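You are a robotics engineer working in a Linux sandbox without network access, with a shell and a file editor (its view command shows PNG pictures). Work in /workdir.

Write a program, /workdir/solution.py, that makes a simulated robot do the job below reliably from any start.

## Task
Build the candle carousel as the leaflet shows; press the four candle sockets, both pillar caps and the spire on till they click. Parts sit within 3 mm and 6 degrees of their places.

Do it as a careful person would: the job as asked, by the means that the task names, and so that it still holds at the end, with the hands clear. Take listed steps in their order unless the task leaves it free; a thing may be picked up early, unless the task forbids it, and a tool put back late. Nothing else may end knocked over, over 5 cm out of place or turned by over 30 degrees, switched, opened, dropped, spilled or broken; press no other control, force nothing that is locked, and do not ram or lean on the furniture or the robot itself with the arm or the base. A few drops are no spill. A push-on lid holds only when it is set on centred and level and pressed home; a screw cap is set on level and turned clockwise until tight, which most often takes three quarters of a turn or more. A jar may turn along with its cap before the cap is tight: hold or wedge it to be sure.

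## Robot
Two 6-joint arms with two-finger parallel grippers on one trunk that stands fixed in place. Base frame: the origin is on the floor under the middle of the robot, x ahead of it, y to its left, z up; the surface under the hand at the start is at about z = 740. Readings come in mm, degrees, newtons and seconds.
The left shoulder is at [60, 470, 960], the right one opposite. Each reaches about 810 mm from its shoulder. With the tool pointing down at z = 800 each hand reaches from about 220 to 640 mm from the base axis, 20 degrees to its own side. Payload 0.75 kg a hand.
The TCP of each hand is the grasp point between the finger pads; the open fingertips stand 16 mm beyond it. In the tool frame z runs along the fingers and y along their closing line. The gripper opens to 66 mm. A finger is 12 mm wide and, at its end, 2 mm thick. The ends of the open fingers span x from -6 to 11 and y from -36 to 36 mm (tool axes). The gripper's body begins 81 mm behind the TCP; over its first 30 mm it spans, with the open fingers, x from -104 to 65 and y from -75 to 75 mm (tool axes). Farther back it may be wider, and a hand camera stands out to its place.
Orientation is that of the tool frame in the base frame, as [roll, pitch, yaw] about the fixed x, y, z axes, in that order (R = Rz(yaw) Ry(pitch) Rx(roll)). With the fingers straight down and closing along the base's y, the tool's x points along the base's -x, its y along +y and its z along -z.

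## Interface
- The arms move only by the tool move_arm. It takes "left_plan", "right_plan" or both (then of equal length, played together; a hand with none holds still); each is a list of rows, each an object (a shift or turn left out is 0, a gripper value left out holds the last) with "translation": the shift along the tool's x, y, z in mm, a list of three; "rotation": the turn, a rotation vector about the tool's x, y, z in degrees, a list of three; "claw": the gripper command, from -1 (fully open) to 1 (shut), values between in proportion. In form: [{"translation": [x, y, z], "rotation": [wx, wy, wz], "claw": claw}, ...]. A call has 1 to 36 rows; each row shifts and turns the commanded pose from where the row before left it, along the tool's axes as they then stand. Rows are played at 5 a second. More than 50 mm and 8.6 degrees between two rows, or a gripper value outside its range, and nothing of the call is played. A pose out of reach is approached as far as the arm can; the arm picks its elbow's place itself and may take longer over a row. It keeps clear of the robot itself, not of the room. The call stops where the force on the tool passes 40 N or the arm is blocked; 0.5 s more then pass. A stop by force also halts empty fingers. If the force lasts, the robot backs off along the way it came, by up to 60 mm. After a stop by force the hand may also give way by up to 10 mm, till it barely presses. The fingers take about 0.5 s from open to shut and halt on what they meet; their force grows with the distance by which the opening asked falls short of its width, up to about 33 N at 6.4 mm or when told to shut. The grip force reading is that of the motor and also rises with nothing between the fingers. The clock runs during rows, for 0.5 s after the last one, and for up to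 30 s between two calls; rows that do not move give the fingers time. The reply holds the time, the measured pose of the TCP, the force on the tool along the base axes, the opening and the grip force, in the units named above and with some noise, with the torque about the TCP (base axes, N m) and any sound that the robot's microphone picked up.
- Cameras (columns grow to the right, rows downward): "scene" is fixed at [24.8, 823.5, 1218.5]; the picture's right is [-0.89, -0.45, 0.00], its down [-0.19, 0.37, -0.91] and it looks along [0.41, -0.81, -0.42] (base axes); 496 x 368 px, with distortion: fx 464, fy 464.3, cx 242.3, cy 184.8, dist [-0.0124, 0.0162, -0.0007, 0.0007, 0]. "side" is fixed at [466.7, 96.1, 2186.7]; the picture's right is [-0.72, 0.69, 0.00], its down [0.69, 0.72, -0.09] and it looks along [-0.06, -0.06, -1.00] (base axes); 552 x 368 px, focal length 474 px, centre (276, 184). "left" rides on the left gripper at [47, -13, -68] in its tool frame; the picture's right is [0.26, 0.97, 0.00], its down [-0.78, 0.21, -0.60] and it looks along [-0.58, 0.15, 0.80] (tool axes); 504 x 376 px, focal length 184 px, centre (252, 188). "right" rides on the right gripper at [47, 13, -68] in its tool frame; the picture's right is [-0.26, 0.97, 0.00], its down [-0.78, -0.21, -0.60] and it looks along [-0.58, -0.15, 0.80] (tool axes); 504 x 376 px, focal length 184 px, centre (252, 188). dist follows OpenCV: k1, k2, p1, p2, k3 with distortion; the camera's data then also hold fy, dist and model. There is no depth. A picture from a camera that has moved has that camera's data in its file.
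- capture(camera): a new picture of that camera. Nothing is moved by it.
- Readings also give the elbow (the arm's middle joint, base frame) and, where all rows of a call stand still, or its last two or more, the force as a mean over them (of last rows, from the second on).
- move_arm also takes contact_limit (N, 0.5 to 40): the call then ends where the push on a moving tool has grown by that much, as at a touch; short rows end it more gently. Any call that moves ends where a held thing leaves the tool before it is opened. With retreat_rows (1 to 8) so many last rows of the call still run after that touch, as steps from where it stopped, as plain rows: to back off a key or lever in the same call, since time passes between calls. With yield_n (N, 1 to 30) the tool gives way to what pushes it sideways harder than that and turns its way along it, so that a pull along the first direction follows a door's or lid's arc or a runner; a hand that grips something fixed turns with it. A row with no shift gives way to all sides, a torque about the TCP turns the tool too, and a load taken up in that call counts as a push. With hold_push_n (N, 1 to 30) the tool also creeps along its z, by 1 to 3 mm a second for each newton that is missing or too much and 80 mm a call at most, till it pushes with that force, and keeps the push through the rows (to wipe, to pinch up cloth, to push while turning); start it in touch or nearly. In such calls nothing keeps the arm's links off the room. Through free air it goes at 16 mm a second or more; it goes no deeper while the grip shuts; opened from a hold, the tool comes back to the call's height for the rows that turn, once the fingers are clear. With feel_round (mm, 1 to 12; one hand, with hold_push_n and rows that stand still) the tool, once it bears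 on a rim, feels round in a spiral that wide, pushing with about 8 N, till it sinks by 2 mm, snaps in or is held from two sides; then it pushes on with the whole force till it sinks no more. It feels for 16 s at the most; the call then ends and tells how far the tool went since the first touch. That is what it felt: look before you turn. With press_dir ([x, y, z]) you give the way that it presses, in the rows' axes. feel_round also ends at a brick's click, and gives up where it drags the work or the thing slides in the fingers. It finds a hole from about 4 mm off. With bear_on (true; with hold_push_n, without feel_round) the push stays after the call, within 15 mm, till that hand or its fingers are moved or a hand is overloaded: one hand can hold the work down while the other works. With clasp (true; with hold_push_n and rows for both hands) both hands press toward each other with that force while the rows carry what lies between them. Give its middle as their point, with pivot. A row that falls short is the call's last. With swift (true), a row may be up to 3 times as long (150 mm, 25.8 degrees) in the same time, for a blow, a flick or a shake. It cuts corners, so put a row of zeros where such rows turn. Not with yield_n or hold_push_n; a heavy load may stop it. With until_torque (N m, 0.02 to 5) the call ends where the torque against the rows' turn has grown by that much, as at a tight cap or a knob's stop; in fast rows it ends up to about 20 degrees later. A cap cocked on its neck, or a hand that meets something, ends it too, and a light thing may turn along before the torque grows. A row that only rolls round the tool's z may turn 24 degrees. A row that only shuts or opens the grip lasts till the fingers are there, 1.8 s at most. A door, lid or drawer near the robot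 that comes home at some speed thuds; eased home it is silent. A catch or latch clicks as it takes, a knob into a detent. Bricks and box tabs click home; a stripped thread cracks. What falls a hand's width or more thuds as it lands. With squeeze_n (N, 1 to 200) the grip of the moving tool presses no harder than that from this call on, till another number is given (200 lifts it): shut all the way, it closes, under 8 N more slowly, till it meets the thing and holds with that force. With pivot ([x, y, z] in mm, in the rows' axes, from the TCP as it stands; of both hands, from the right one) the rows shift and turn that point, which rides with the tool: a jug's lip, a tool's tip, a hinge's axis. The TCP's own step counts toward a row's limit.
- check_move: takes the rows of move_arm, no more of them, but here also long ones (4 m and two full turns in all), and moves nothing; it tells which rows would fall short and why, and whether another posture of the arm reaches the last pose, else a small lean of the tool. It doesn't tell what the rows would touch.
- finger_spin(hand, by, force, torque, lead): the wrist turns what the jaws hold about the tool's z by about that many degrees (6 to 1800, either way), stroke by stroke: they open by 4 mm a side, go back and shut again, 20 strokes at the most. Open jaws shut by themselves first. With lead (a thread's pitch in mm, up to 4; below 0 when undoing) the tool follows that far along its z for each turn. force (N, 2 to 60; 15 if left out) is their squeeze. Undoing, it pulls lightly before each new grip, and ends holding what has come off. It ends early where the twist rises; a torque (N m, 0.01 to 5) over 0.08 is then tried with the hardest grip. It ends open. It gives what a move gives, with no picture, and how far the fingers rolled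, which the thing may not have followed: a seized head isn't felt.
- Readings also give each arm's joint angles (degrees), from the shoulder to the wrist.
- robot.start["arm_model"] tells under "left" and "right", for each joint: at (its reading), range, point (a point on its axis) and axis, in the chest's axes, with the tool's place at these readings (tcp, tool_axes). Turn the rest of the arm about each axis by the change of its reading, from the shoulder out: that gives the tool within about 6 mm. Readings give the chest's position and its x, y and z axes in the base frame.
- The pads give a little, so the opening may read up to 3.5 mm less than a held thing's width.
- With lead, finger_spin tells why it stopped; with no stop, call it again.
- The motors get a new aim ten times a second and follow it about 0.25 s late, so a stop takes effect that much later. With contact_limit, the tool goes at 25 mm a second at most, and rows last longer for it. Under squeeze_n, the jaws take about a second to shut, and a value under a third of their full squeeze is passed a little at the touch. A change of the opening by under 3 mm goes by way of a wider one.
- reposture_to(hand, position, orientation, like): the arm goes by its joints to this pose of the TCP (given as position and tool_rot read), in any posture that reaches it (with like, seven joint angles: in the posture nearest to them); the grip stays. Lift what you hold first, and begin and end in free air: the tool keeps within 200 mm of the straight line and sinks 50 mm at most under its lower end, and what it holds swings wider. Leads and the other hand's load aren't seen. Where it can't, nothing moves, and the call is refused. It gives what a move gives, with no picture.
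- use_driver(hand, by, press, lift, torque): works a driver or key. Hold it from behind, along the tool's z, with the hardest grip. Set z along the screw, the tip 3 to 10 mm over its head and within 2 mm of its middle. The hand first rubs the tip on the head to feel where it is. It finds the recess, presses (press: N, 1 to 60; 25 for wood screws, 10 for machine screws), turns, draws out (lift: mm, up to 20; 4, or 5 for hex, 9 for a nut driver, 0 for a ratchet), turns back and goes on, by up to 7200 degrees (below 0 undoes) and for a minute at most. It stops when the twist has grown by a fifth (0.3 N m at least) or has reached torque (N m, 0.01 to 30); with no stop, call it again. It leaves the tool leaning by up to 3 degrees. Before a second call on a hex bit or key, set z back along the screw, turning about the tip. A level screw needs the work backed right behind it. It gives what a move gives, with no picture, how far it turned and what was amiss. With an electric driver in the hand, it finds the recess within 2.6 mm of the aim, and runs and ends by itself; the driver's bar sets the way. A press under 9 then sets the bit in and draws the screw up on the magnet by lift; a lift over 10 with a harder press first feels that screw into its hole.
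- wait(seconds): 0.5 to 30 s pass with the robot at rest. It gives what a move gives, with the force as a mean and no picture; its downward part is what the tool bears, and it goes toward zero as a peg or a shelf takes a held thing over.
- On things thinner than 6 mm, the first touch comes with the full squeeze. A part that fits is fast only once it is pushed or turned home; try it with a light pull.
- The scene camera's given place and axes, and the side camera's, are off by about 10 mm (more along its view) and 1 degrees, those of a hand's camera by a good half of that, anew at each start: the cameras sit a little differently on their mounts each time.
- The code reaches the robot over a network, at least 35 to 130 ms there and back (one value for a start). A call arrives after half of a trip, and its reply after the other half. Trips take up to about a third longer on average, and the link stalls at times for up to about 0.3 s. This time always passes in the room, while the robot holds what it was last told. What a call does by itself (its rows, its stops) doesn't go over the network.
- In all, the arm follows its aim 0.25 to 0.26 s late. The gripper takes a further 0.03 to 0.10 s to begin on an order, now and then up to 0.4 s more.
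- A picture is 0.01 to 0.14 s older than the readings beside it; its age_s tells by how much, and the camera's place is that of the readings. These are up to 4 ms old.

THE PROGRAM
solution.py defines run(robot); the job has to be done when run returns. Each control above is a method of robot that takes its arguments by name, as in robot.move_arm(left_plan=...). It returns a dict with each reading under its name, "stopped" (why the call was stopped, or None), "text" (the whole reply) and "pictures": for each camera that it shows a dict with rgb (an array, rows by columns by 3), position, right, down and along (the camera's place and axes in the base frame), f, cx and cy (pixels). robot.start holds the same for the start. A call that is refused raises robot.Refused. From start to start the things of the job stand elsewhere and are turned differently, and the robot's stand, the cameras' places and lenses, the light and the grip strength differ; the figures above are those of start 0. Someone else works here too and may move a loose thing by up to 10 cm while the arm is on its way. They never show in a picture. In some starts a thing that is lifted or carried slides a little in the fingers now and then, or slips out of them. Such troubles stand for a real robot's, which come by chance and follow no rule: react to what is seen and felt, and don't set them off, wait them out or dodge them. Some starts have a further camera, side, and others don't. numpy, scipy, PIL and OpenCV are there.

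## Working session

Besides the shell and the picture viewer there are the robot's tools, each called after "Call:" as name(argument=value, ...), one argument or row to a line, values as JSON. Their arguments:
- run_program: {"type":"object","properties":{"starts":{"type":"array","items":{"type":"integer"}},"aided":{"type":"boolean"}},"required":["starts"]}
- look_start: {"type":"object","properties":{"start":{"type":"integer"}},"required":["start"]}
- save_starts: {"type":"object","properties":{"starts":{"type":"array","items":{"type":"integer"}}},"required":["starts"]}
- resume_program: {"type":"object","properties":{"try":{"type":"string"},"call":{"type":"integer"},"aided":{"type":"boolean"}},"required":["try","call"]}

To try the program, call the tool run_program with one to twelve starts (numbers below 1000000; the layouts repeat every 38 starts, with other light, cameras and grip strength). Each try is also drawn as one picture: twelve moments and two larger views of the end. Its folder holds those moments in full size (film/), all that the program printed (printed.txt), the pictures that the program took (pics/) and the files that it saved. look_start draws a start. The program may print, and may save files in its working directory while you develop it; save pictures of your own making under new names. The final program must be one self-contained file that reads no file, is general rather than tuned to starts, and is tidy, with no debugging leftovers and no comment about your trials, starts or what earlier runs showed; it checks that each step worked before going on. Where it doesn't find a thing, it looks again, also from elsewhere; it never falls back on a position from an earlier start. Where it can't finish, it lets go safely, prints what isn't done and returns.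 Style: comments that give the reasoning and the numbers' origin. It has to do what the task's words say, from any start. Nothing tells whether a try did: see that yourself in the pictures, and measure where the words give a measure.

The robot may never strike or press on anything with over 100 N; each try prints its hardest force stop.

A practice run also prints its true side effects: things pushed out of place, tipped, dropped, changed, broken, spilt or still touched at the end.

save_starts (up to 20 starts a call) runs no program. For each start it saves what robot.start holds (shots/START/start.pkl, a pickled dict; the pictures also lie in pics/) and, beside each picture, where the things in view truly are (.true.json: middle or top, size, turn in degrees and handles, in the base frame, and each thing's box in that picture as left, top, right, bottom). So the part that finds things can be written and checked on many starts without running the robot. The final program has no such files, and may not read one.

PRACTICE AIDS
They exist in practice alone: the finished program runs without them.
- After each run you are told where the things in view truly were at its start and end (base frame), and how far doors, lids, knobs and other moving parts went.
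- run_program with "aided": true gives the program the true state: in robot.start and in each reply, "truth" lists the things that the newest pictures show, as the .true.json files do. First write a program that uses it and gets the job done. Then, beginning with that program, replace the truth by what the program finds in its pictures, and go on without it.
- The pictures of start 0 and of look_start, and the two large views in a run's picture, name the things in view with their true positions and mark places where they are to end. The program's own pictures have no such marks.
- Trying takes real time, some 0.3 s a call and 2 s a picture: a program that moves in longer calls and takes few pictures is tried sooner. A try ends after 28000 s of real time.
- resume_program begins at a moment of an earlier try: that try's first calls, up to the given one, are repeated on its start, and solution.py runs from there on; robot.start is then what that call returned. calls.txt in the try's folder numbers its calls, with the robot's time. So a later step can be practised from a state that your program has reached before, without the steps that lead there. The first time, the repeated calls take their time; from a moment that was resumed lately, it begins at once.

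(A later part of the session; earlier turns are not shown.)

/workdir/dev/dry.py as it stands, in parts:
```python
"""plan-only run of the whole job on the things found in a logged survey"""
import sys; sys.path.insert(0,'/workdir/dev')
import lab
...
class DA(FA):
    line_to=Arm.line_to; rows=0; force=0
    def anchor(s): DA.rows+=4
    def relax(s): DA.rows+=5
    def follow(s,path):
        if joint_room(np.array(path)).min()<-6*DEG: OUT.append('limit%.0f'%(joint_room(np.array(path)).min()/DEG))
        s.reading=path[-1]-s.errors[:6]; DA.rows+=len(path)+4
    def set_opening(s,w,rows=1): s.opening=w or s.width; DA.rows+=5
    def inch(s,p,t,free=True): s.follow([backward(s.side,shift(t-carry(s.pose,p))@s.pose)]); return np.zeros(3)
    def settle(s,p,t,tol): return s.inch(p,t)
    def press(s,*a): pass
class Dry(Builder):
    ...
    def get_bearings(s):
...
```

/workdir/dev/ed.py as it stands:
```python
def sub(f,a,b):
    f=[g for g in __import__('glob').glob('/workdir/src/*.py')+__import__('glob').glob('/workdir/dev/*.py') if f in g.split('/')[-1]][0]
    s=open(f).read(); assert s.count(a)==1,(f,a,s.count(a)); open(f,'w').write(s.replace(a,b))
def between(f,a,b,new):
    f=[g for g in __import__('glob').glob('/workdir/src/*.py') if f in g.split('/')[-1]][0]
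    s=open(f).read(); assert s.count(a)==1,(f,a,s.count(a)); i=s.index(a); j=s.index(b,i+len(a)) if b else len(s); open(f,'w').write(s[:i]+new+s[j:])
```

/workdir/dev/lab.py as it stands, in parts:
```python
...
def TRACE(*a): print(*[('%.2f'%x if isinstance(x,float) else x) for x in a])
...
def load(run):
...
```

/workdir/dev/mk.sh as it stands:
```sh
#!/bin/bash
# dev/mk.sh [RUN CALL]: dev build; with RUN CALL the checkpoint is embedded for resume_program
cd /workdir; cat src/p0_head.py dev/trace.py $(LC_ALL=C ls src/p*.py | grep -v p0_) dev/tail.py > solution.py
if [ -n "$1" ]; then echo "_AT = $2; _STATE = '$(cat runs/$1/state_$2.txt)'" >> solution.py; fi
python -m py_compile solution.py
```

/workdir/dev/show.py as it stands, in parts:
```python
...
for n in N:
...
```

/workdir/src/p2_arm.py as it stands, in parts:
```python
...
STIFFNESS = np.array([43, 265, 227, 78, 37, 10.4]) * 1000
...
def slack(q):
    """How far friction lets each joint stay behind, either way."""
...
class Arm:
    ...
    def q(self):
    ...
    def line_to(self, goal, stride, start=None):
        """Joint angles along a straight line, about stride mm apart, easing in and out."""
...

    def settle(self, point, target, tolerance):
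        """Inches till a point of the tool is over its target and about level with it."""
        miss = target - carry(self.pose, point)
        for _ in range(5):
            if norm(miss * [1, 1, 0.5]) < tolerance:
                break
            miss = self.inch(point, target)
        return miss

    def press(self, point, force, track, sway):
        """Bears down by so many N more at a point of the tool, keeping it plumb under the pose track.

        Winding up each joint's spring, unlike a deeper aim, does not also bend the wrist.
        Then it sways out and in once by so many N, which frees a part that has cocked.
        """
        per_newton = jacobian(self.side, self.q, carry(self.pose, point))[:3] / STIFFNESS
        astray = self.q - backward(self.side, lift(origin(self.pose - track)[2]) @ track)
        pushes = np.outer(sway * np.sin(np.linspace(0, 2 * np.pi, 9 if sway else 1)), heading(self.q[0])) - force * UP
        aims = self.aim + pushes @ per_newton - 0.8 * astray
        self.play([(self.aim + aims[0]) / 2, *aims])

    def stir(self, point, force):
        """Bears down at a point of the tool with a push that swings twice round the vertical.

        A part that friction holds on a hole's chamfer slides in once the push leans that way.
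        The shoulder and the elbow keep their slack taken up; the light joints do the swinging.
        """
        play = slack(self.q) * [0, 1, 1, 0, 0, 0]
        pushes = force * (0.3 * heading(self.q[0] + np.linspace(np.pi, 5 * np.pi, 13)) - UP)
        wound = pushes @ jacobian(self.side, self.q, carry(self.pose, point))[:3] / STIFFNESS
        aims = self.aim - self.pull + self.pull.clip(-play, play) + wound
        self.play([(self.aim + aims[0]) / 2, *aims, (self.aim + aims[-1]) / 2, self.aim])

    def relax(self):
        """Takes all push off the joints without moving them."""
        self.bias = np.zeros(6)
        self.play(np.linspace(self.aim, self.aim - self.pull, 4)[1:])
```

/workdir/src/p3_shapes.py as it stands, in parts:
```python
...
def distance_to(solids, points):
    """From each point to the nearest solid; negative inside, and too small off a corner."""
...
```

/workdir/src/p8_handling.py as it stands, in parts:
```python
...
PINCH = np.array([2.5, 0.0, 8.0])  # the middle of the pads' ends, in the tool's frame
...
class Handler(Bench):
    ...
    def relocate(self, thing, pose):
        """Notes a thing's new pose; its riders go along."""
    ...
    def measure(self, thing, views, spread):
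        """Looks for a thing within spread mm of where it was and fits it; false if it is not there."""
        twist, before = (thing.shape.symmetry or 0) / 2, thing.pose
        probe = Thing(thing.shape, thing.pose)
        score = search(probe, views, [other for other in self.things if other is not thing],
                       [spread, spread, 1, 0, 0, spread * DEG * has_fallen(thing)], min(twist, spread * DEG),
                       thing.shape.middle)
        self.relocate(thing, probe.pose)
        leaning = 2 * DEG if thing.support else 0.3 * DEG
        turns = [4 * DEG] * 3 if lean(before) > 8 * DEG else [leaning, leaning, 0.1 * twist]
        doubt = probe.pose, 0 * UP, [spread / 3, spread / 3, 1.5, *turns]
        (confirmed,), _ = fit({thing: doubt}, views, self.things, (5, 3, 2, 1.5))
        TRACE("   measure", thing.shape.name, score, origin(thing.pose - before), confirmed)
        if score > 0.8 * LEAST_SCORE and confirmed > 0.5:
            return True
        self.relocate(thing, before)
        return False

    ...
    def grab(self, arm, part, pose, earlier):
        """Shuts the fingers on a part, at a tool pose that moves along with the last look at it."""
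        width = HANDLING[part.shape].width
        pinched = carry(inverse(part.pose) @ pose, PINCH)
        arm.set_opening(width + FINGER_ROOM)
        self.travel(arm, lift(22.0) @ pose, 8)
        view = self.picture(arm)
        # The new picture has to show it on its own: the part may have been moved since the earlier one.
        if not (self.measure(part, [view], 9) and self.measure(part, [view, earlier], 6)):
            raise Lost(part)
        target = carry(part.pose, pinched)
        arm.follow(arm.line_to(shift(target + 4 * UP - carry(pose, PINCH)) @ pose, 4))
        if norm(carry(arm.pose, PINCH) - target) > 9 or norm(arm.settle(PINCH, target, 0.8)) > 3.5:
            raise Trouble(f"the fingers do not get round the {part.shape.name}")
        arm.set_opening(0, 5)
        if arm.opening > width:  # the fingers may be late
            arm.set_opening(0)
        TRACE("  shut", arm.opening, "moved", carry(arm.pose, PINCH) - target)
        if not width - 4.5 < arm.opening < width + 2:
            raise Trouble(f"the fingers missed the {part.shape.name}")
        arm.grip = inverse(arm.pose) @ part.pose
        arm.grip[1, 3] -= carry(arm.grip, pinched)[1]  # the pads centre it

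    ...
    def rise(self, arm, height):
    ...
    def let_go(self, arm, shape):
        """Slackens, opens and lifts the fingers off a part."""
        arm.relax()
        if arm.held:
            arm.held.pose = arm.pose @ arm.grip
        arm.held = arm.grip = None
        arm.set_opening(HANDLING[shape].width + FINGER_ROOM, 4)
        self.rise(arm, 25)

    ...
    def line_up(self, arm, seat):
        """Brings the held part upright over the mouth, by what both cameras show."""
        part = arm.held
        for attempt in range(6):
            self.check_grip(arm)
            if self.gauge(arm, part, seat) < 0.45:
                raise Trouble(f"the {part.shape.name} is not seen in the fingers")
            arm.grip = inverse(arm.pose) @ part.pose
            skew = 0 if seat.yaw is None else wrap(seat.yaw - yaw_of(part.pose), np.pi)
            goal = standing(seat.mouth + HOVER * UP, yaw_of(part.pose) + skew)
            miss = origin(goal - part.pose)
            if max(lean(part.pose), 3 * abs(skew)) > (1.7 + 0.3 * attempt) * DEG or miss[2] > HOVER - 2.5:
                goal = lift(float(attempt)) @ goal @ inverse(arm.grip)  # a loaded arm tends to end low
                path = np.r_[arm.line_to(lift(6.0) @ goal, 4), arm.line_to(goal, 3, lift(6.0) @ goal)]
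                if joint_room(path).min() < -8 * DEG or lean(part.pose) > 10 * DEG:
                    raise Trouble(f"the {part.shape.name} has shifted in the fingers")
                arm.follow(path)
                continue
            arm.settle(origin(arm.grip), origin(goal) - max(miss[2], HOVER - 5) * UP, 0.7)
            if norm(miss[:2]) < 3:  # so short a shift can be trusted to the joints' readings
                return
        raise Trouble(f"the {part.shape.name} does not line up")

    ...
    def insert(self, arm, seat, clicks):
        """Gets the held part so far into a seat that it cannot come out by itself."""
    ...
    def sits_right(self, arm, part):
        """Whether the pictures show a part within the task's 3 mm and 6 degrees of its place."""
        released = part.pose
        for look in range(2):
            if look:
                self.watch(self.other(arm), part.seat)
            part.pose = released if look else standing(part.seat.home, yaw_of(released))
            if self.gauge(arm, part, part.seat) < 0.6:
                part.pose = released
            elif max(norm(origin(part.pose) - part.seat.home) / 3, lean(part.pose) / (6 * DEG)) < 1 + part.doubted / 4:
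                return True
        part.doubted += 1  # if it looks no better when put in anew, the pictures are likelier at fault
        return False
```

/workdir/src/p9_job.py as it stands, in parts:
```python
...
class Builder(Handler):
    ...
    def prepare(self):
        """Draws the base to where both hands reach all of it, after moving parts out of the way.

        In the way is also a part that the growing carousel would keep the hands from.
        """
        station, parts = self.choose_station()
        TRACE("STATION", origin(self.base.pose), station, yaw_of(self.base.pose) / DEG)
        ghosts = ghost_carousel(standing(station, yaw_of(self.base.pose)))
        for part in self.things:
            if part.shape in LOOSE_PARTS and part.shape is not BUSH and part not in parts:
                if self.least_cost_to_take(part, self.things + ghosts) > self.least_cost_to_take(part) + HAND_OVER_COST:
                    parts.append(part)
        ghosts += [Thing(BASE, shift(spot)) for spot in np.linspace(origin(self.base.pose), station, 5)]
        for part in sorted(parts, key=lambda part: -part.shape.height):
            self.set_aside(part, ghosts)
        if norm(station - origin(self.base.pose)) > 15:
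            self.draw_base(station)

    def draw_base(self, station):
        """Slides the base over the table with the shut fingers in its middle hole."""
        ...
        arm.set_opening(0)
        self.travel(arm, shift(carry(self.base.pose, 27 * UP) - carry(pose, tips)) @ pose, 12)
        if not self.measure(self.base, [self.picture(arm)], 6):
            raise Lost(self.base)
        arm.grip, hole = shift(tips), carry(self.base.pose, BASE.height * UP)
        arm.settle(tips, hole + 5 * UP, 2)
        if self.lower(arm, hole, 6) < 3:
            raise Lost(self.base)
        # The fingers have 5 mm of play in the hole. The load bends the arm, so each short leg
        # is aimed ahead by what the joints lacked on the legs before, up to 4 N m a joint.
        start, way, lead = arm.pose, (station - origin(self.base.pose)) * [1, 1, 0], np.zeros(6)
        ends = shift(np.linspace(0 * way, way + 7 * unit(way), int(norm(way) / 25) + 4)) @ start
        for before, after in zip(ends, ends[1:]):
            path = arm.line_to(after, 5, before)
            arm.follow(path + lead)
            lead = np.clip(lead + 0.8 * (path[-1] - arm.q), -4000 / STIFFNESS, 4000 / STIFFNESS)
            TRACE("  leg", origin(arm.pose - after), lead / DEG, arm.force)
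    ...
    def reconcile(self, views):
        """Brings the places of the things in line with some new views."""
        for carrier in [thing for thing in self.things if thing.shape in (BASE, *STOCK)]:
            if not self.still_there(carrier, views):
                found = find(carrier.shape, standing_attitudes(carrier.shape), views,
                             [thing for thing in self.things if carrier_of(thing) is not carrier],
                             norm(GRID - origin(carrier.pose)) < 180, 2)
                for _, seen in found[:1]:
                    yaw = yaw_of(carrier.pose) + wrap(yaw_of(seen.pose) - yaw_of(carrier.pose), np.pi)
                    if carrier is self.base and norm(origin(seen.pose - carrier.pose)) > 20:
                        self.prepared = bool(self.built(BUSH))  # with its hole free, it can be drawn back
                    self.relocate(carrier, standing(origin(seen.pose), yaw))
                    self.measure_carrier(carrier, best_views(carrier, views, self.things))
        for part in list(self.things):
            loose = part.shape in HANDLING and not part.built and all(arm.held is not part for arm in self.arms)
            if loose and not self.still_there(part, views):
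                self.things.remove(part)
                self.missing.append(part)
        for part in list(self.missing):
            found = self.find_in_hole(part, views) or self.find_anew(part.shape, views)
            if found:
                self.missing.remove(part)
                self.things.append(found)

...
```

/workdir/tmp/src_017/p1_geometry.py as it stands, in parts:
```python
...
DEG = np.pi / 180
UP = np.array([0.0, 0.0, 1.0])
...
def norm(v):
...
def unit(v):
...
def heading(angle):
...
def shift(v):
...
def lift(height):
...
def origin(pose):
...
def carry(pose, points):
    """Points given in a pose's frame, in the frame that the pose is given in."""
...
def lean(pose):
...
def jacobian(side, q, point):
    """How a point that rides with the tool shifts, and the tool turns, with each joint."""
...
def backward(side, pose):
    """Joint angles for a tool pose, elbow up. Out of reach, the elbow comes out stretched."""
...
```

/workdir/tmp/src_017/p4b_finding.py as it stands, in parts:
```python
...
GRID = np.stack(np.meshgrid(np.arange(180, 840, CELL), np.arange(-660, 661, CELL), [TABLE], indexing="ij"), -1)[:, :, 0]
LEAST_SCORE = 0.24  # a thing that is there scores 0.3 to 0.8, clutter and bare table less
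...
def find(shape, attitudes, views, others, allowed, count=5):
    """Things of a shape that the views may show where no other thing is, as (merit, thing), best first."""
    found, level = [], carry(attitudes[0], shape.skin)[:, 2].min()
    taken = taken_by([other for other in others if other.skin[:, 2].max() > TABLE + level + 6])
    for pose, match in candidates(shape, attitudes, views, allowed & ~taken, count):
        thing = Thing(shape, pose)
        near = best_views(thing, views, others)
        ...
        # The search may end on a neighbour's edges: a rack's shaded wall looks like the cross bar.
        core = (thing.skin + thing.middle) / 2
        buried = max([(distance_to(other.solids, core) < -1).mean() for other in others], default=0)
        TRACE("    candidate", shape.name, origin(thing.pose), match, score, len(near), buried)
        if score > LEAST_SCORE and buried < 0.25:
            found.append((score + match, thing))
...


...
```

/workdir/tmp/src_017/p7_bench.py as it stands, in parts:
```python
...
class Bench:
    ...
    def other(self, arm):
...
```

```bash
cd /workdir && awk '/^MOVE spire/{f=1} f&&/^  #/' runs/019_start164/trace.txt | tr '\n' ' '; n=$(awk '/^MOVE spire/{f=1} f&&/^  #/{print substr($1,2)}' runs/019_start164/trace.txt | head -4 | tr '\n' ' '); Z=14 python dev/show.py 019_start164 spire 24 $n; cp tmp/a.png tmp/b.png;  n=$(awk '/^MOVE spire/{f=1} f&&/^  #/{print substr($1,2)}' runs/017_start134/trace.txt | sed -n '1p;2p;5p;6p' | tr '\n' ' '); Z=14 python dev/show.py 017_start134 spire 24 $n; python -c "
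import cv2,numpy as np; cv2.imwrite('tmp/a.png',np.vstack([cv2.imread('tmp/b.png'),cv2.imread('tmp/a.png')]))"; sed -n 50,80p dev/lab.py
```

```text
  #149 right   #150 right   #151 right   #152 left   #153 right   #154 left                 u,nn=v.trace(t.pose,s); off,cl=v.nearest_edges(u,nn,reach); J=np.zeros((len(u),n+7+6*len(V)))
                for j,a in enumerate(alt):
                    u2,n2=v.trace(t.pose,v.outline(Thing(a,t.pose),[],.4)[0])
                    D=((u[:,None]-u2)**2).sum(2)+30*(1-nn@n2.T); m=D.argmin(1); J[:,j]=((u2[m]-u)*(n2[m]+nn)/2).sum(1)/.25; cl=cl*(D.min(1)<1.5)
                P=carry(t.pose,s[0]); sl=((v.project(P+.01*np.eye(3)[:,None])-u)*nn).sum(2).T/.01; J[:,n]=1
                J[:,n+1:n+7]=np.c_[sl,np.cross(P-origin(t.pose),sl)]; J[:,n+7+6*k:n+13+6*k]=np.c_[sl,np.cross(P-origin(v.pose),sl)]
                rows.append(J);res.append(off);W.append(w*cl/(1+(off/(.4*reach))**2)**2/.36)
            J=np.vstack(rows);r=np.concatenate(res);W=np.concatenate(W); R.append(r[W>.1])
            A=J.T@(J*W[:,None])+np.diag(np.r_[np.zeros(n+1),np.maximum(d,1e-5)**-2.,np.tile(np.repeat([vd[0],vd[1]*DEG],3),len(V))**-2.]); b=J.T@(W*r)
            S=np.linalg.solve(A[n+1:,n+1:],np.c_[A[n+1:,:n+1],b[n+1:]]); H+=A[:n+1,:n+1]-A[:n+1,n+1:]@S[:,:-1]; g+=b[:n+1]-A[:n+1,n+1:]@S[:,-1]
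        x+=np.linalg.solve(H,g)[:n]; H2=H.copy(); H2[n,n]-=1e6-1
    if verbose: print(sh.name,x,'+-',np.sqrt(np.diag(inverse(H)))[:n],'mad %.3f'%np.median(abs(np.concatenate(R))),'bias %.2f'%np.linalg.solve(H2,g)[n])
    for g in groups: g[0].shape=make(*x)
    return x
SH={s.name:s for s in list(globals().values()) if isinstance(s,Shape)}
def load(run):
    d=glob.glob(f'/workdir/runs/{run}')[0]; f=open(d+'/log.pkl','rb'); L=[]
    try:
        while True: L.append(pickle.load(f))
    except EOFError: pass
    P=sorted([p for p in glob.glob(d+'/pics/*.png') if not os.path.basename(p).startswith('000_')],key=lambda p:int(os.path.basename(p).split('_')[0]))
    assert len(P)==len(L),(len(P),len(L))
    for e,p in zip(L,P): e['file']=p
    return L
def vw(e,arms=None):
    if arms is None: arms={s:FA(s,e['errors'][s]) for s in SIDES}
    for s,a in arms.items(): a.reading=e['reading'][s]; a.opening=e['w'][s]
    return View(arms[e['h']],dict(e['cam'],rgb=cv2.imread(e['file'])[...,::-1]),list(arms.values()))
def things_of(e): return [Thing(SH[n],p) for n,p in e['things']]
def truth(start):
    import json
```

View /workdir/tmp/a.png

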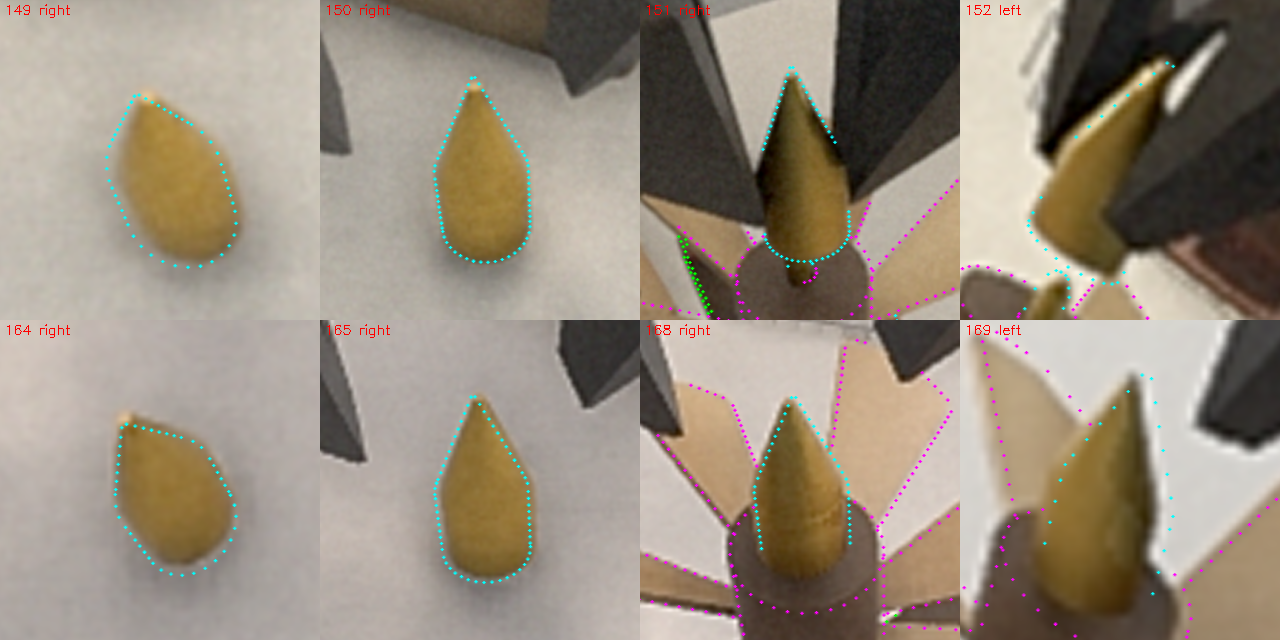

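```bash
cd /workdir && cat > tmp/ed6.py <<'E'
import sys; sys.path.insert(0,'/workdir/dev')
from ed import *
between('p9',"        # The fingers have 5 mm of play in the hole.","        arm.relax()\n        self.rise(arm, 30)",'''        # The fingers have 5 mm of play in the hole. The base drags by a few N, which would bend the arm
        # and lift the fingers out, so the joints are wound up for a level pull that grows with the lag.
        start, way = arm.pose, (station - origin(self.base.pose)) * [1, 1, 0]
        ends = shift(np.linspace(0 * way, way + 7 * unit(way), int(norm(way) / 20) + 4)) @ start
        pull = 1.5 * unit(way)
        with contextlib.suppress(Trouble):  # the base has moved all the same, and is measured below
            for before, after in zip(ends, ends[1:]):
                arm.follow(arm.line_to(after, 5, before) + arm.winding(tips, pull))
                pull += 0.08 * (carry(after, tips) - carry(arm.pose, tips)) * [1, 1, 0]
                pull *= min(1, 8 / norm(pull))
                TRACE("  leg", carry(arm.pose - after, tips), pull, arm.force)
        self.relocate(self.base, shift((origin(arm.pose - start) - 5 * unit(way)) * [1, 1, 0]) @ self.base.pose)
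''')
sub('p9','''        if norm(station - origin(self.base.pose)) > 15:
            self.draw_base(station)
''','''        for tolerance in (15, 25, 40):
            if norm(station - origin(self.base.pose)) > tolerance:
                self.draw_base(station)
''')
sub('p9',"norm(GRID - origin(carrier.pose)) < 180, 2)","norm(GRID - origin(carrier.pose)) < (350 if carrier is self.base else 180), 2)")
between('p2_',"    def settle(self, point, target, tolerance):","    def relax(self):",'''    def settle(self, point, target, tolerance):
        """Inches till a point of the tool is over its target and about level with it."""
        miss = target - carry(self.pose, point)
        for widening in np.linspace(1, 1.8, 8):
            if norm(miss * [1, 1, 0.5]) < tolerance * widening:
                break
            miss = self.inch(point, target)
        return miss

    def winding(self, point, push):
        """How far the joints' aims have to lead for a point of the tool to push with a force vector."""
        return push @ jacobian(self.side, self.q, carry(self.pose, point))[:3] / STIFFNESS

    def press(self, point, force, track, sway):
        """Bears down by so many N more at a point of the tool, keeping it plumb under the pose track.

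        Winding up each joint's spring, unlike a deeper aim, does not also bend the wrist.
        Then it sways out and in once by so many N, which frees a part that has cocked.
        """
        astray = self.q - backward(self.side, lift(origin(self.pose - track)[2]) @ track)
        sways = np.outer(sway * np.sin(np.linspace(0, 2 * np.pi, 9 if sway else 1)), heading(self.q[0]))
        aims = self.aim + self.winding(point, sways - force * UP) - 0.8 * astray
        self.play([(self.aim + aims[0]) / 2, *aims])

    def stir(self, point, force):
        """Bears down at a point of the tool with a push that swings twice round the vertical.

        A part that friction holds on a hole's chamfer slides in once the push leans that way.
        The shoulder and the elbow keep their slack taken up; the light joints do the swinging.
        """
        play = slack(self.q) * [0, 1, 1, 0, 0, 0]
        pushes = force * (0.3 * heading(self.q[0] + np.linspace(np.pi, 5 * np.pi, 13)) - UP)
        aims = self.aim - self.pull + self.pull.clip(-play, play) + self.winding(point, pushes)
        self.play([(self.aim + aims[0]) / 2, *aims, (self.aim + aims[-1]) / 2, self.aim])

''')
sub('p8',"arm.settle(PINCH, target, 0.8)","arm.settle(PINCH, target, 1)")
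sub('p8',"        if score > 0.8 * LEAST_SCORE and confirmed > 0.5:","        # Faint edges will do where the thing turns up just where it was expected.\n        if score > 0.8 * LEAST_SCORE and confirmed > (0.5 if norm(origin(thing.pose - before)) > 1.5 else 0.35):")
sub('p8',"""            elif max(norm(origin(part.pose) - part.seat.home) / 3, lean(part.pose) / (6 * DEG)) < 1 + part.doubted / 4:
                return True
""","""                continue
            off = np.maximum(origin(part.pose) - part.seat.home, [-np.inf, -np.inf, 0])  # it cannot be too deep
            if max(norm(off) / 3, lean(part.pose) / (6 * DEG)) < 1 + part.doubted / 4:
                return True
""")
sub('p4b',"""        core = (thing.skin + thing.middle) / 2
        buried = max([(distance_to(other.solids, core) < -1).mean() for other in others], default=0)
""","""        body = np.r_[thing.skin, (thing.skin + thing.middle) / 2]
        buried = max([(distance_to(other.solids, body) < -2.5).mean() for other in others], default=0)
""")
sub('p4b',"buried < 0.25","buried < 0.04")
sub('dry',"line_to=Arm.line_to;","line_to=Arm.line_to; winding=lambda s,p,f:0;")
E
python tmp/ed6.py && dev/mk.sh && cat > tmp/inv.py <<'E'
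import sys; sys.path.insert(0,'/workdir/dev')
import dry,lab
from dry import *
C=[]; lab.TRACE=lambda *a: C.append(a) if a[0]=='    candidate' else 0
for run in sys.argv[1:]:
    C.clear(); f=f'/workdir/tmp/inv_{run}.pkl'
    if os.path.exists(f): os.remove(f)
    Dry(run).get_bearings(); print(run,[(c[1],c[2][:2].round().tolist(),round(c[4],2),round(c[6],2)) for c in C if c[4]>.22 and c[6]>0])
E
(python tmp/inv.py 017_start118 017_start125 018_start161 016_start78 016_start81 | sed 's/np.float64//g' & python tmp/inv.py 019_start164 019_start184 019_start174 016_start96 016_start90| sed 's/np.float64//g'; wait); python dev/dry.py syn_35 | cut -c1-250
```

```text
019_start164 [('bush', [346.0, -143.0], (0.29), (0.08))]
019_start184 [('bush', [433.0, -283.0], (0.32), (0.09))]
019_start174 []
016_start96 []
016_start90 [('cross bar', [402.0, -109.0], (0.5), (0.05)), ('bush', [631.0, 2.0], (0.24), (0.13)), ('bush', [625.0, -9.0], (0.24), (0.07))]
017_start118 [('bush', [385.0, -127.0], (0.29), (0.07))]
017_start125 [('bush', [438.0, -374.0], (0.27), (0.09))]
018_start161 []
016_start78 [('cross bar', [612.0, -377.0], (0.68), (0.63))]
016_start81 [('bush', [565.0, -373.0], (0.32), (0.12))]
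35 (580,145)->(452,-4) y96 aside:tre1 aside:bar5 socL5 socL4 socL3 socL3 busR2 turR1 treL4 treR4 treR4 pilR4 pilR3 canL2~ canR4 canL3 canL4 canL2 barR3 capR4 capR3 fanL2 spiR3 | cpu 20 rows 1025s
```

```bash
cd /workdir && python - <<'E'
import pickle,numpy as np
np.set_printoptions(precision=0,suppress=True)
for f in ('inv_016_start90','inv_syn_14'):
    R,_=pickle.load(open(f'tmp/{f}.pkl','rb')); print([(n,p[:2,3],round(np.degrees(np.arctan2(p[1,0],p[0,0])))) for n,p,s in R if s is None and n in('cross bar','base','pillar rack','bush')])
E
grep "candidate cross" runs/016_start90/trace.txt | head -5
```

```text
[('base', array([478.,  32.]), 91), ('pillar rack', array([ 535., -237.]), -91), ('cross bar', array([ 372., -174.]), 65), ('bush', array([ 333., -419.]), 0)]
[('base', array([478.,  30.]), -90), ('pillar rack', array([ 533., -239.]), -92), ('bush', array([ 330., -419.]), -16), ('cross bar', array([ 370., -175.]), 65)]
    candidate cross bar [372.5 -175.4 739.0] 0.75 0.75 4
    candidate cross bar [357.0 -208.5 739.7] 0.49 0.36 4
    candidate cross bar [402.9 -110.1 739.1] 0.42 0.50 4
    candidate cross bar [333.8 -257.1 739.6] 0.28 0.21 4
```

```bash
cd /workdir && cp -r src tmp/src_020
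```

```text
(no output)
```

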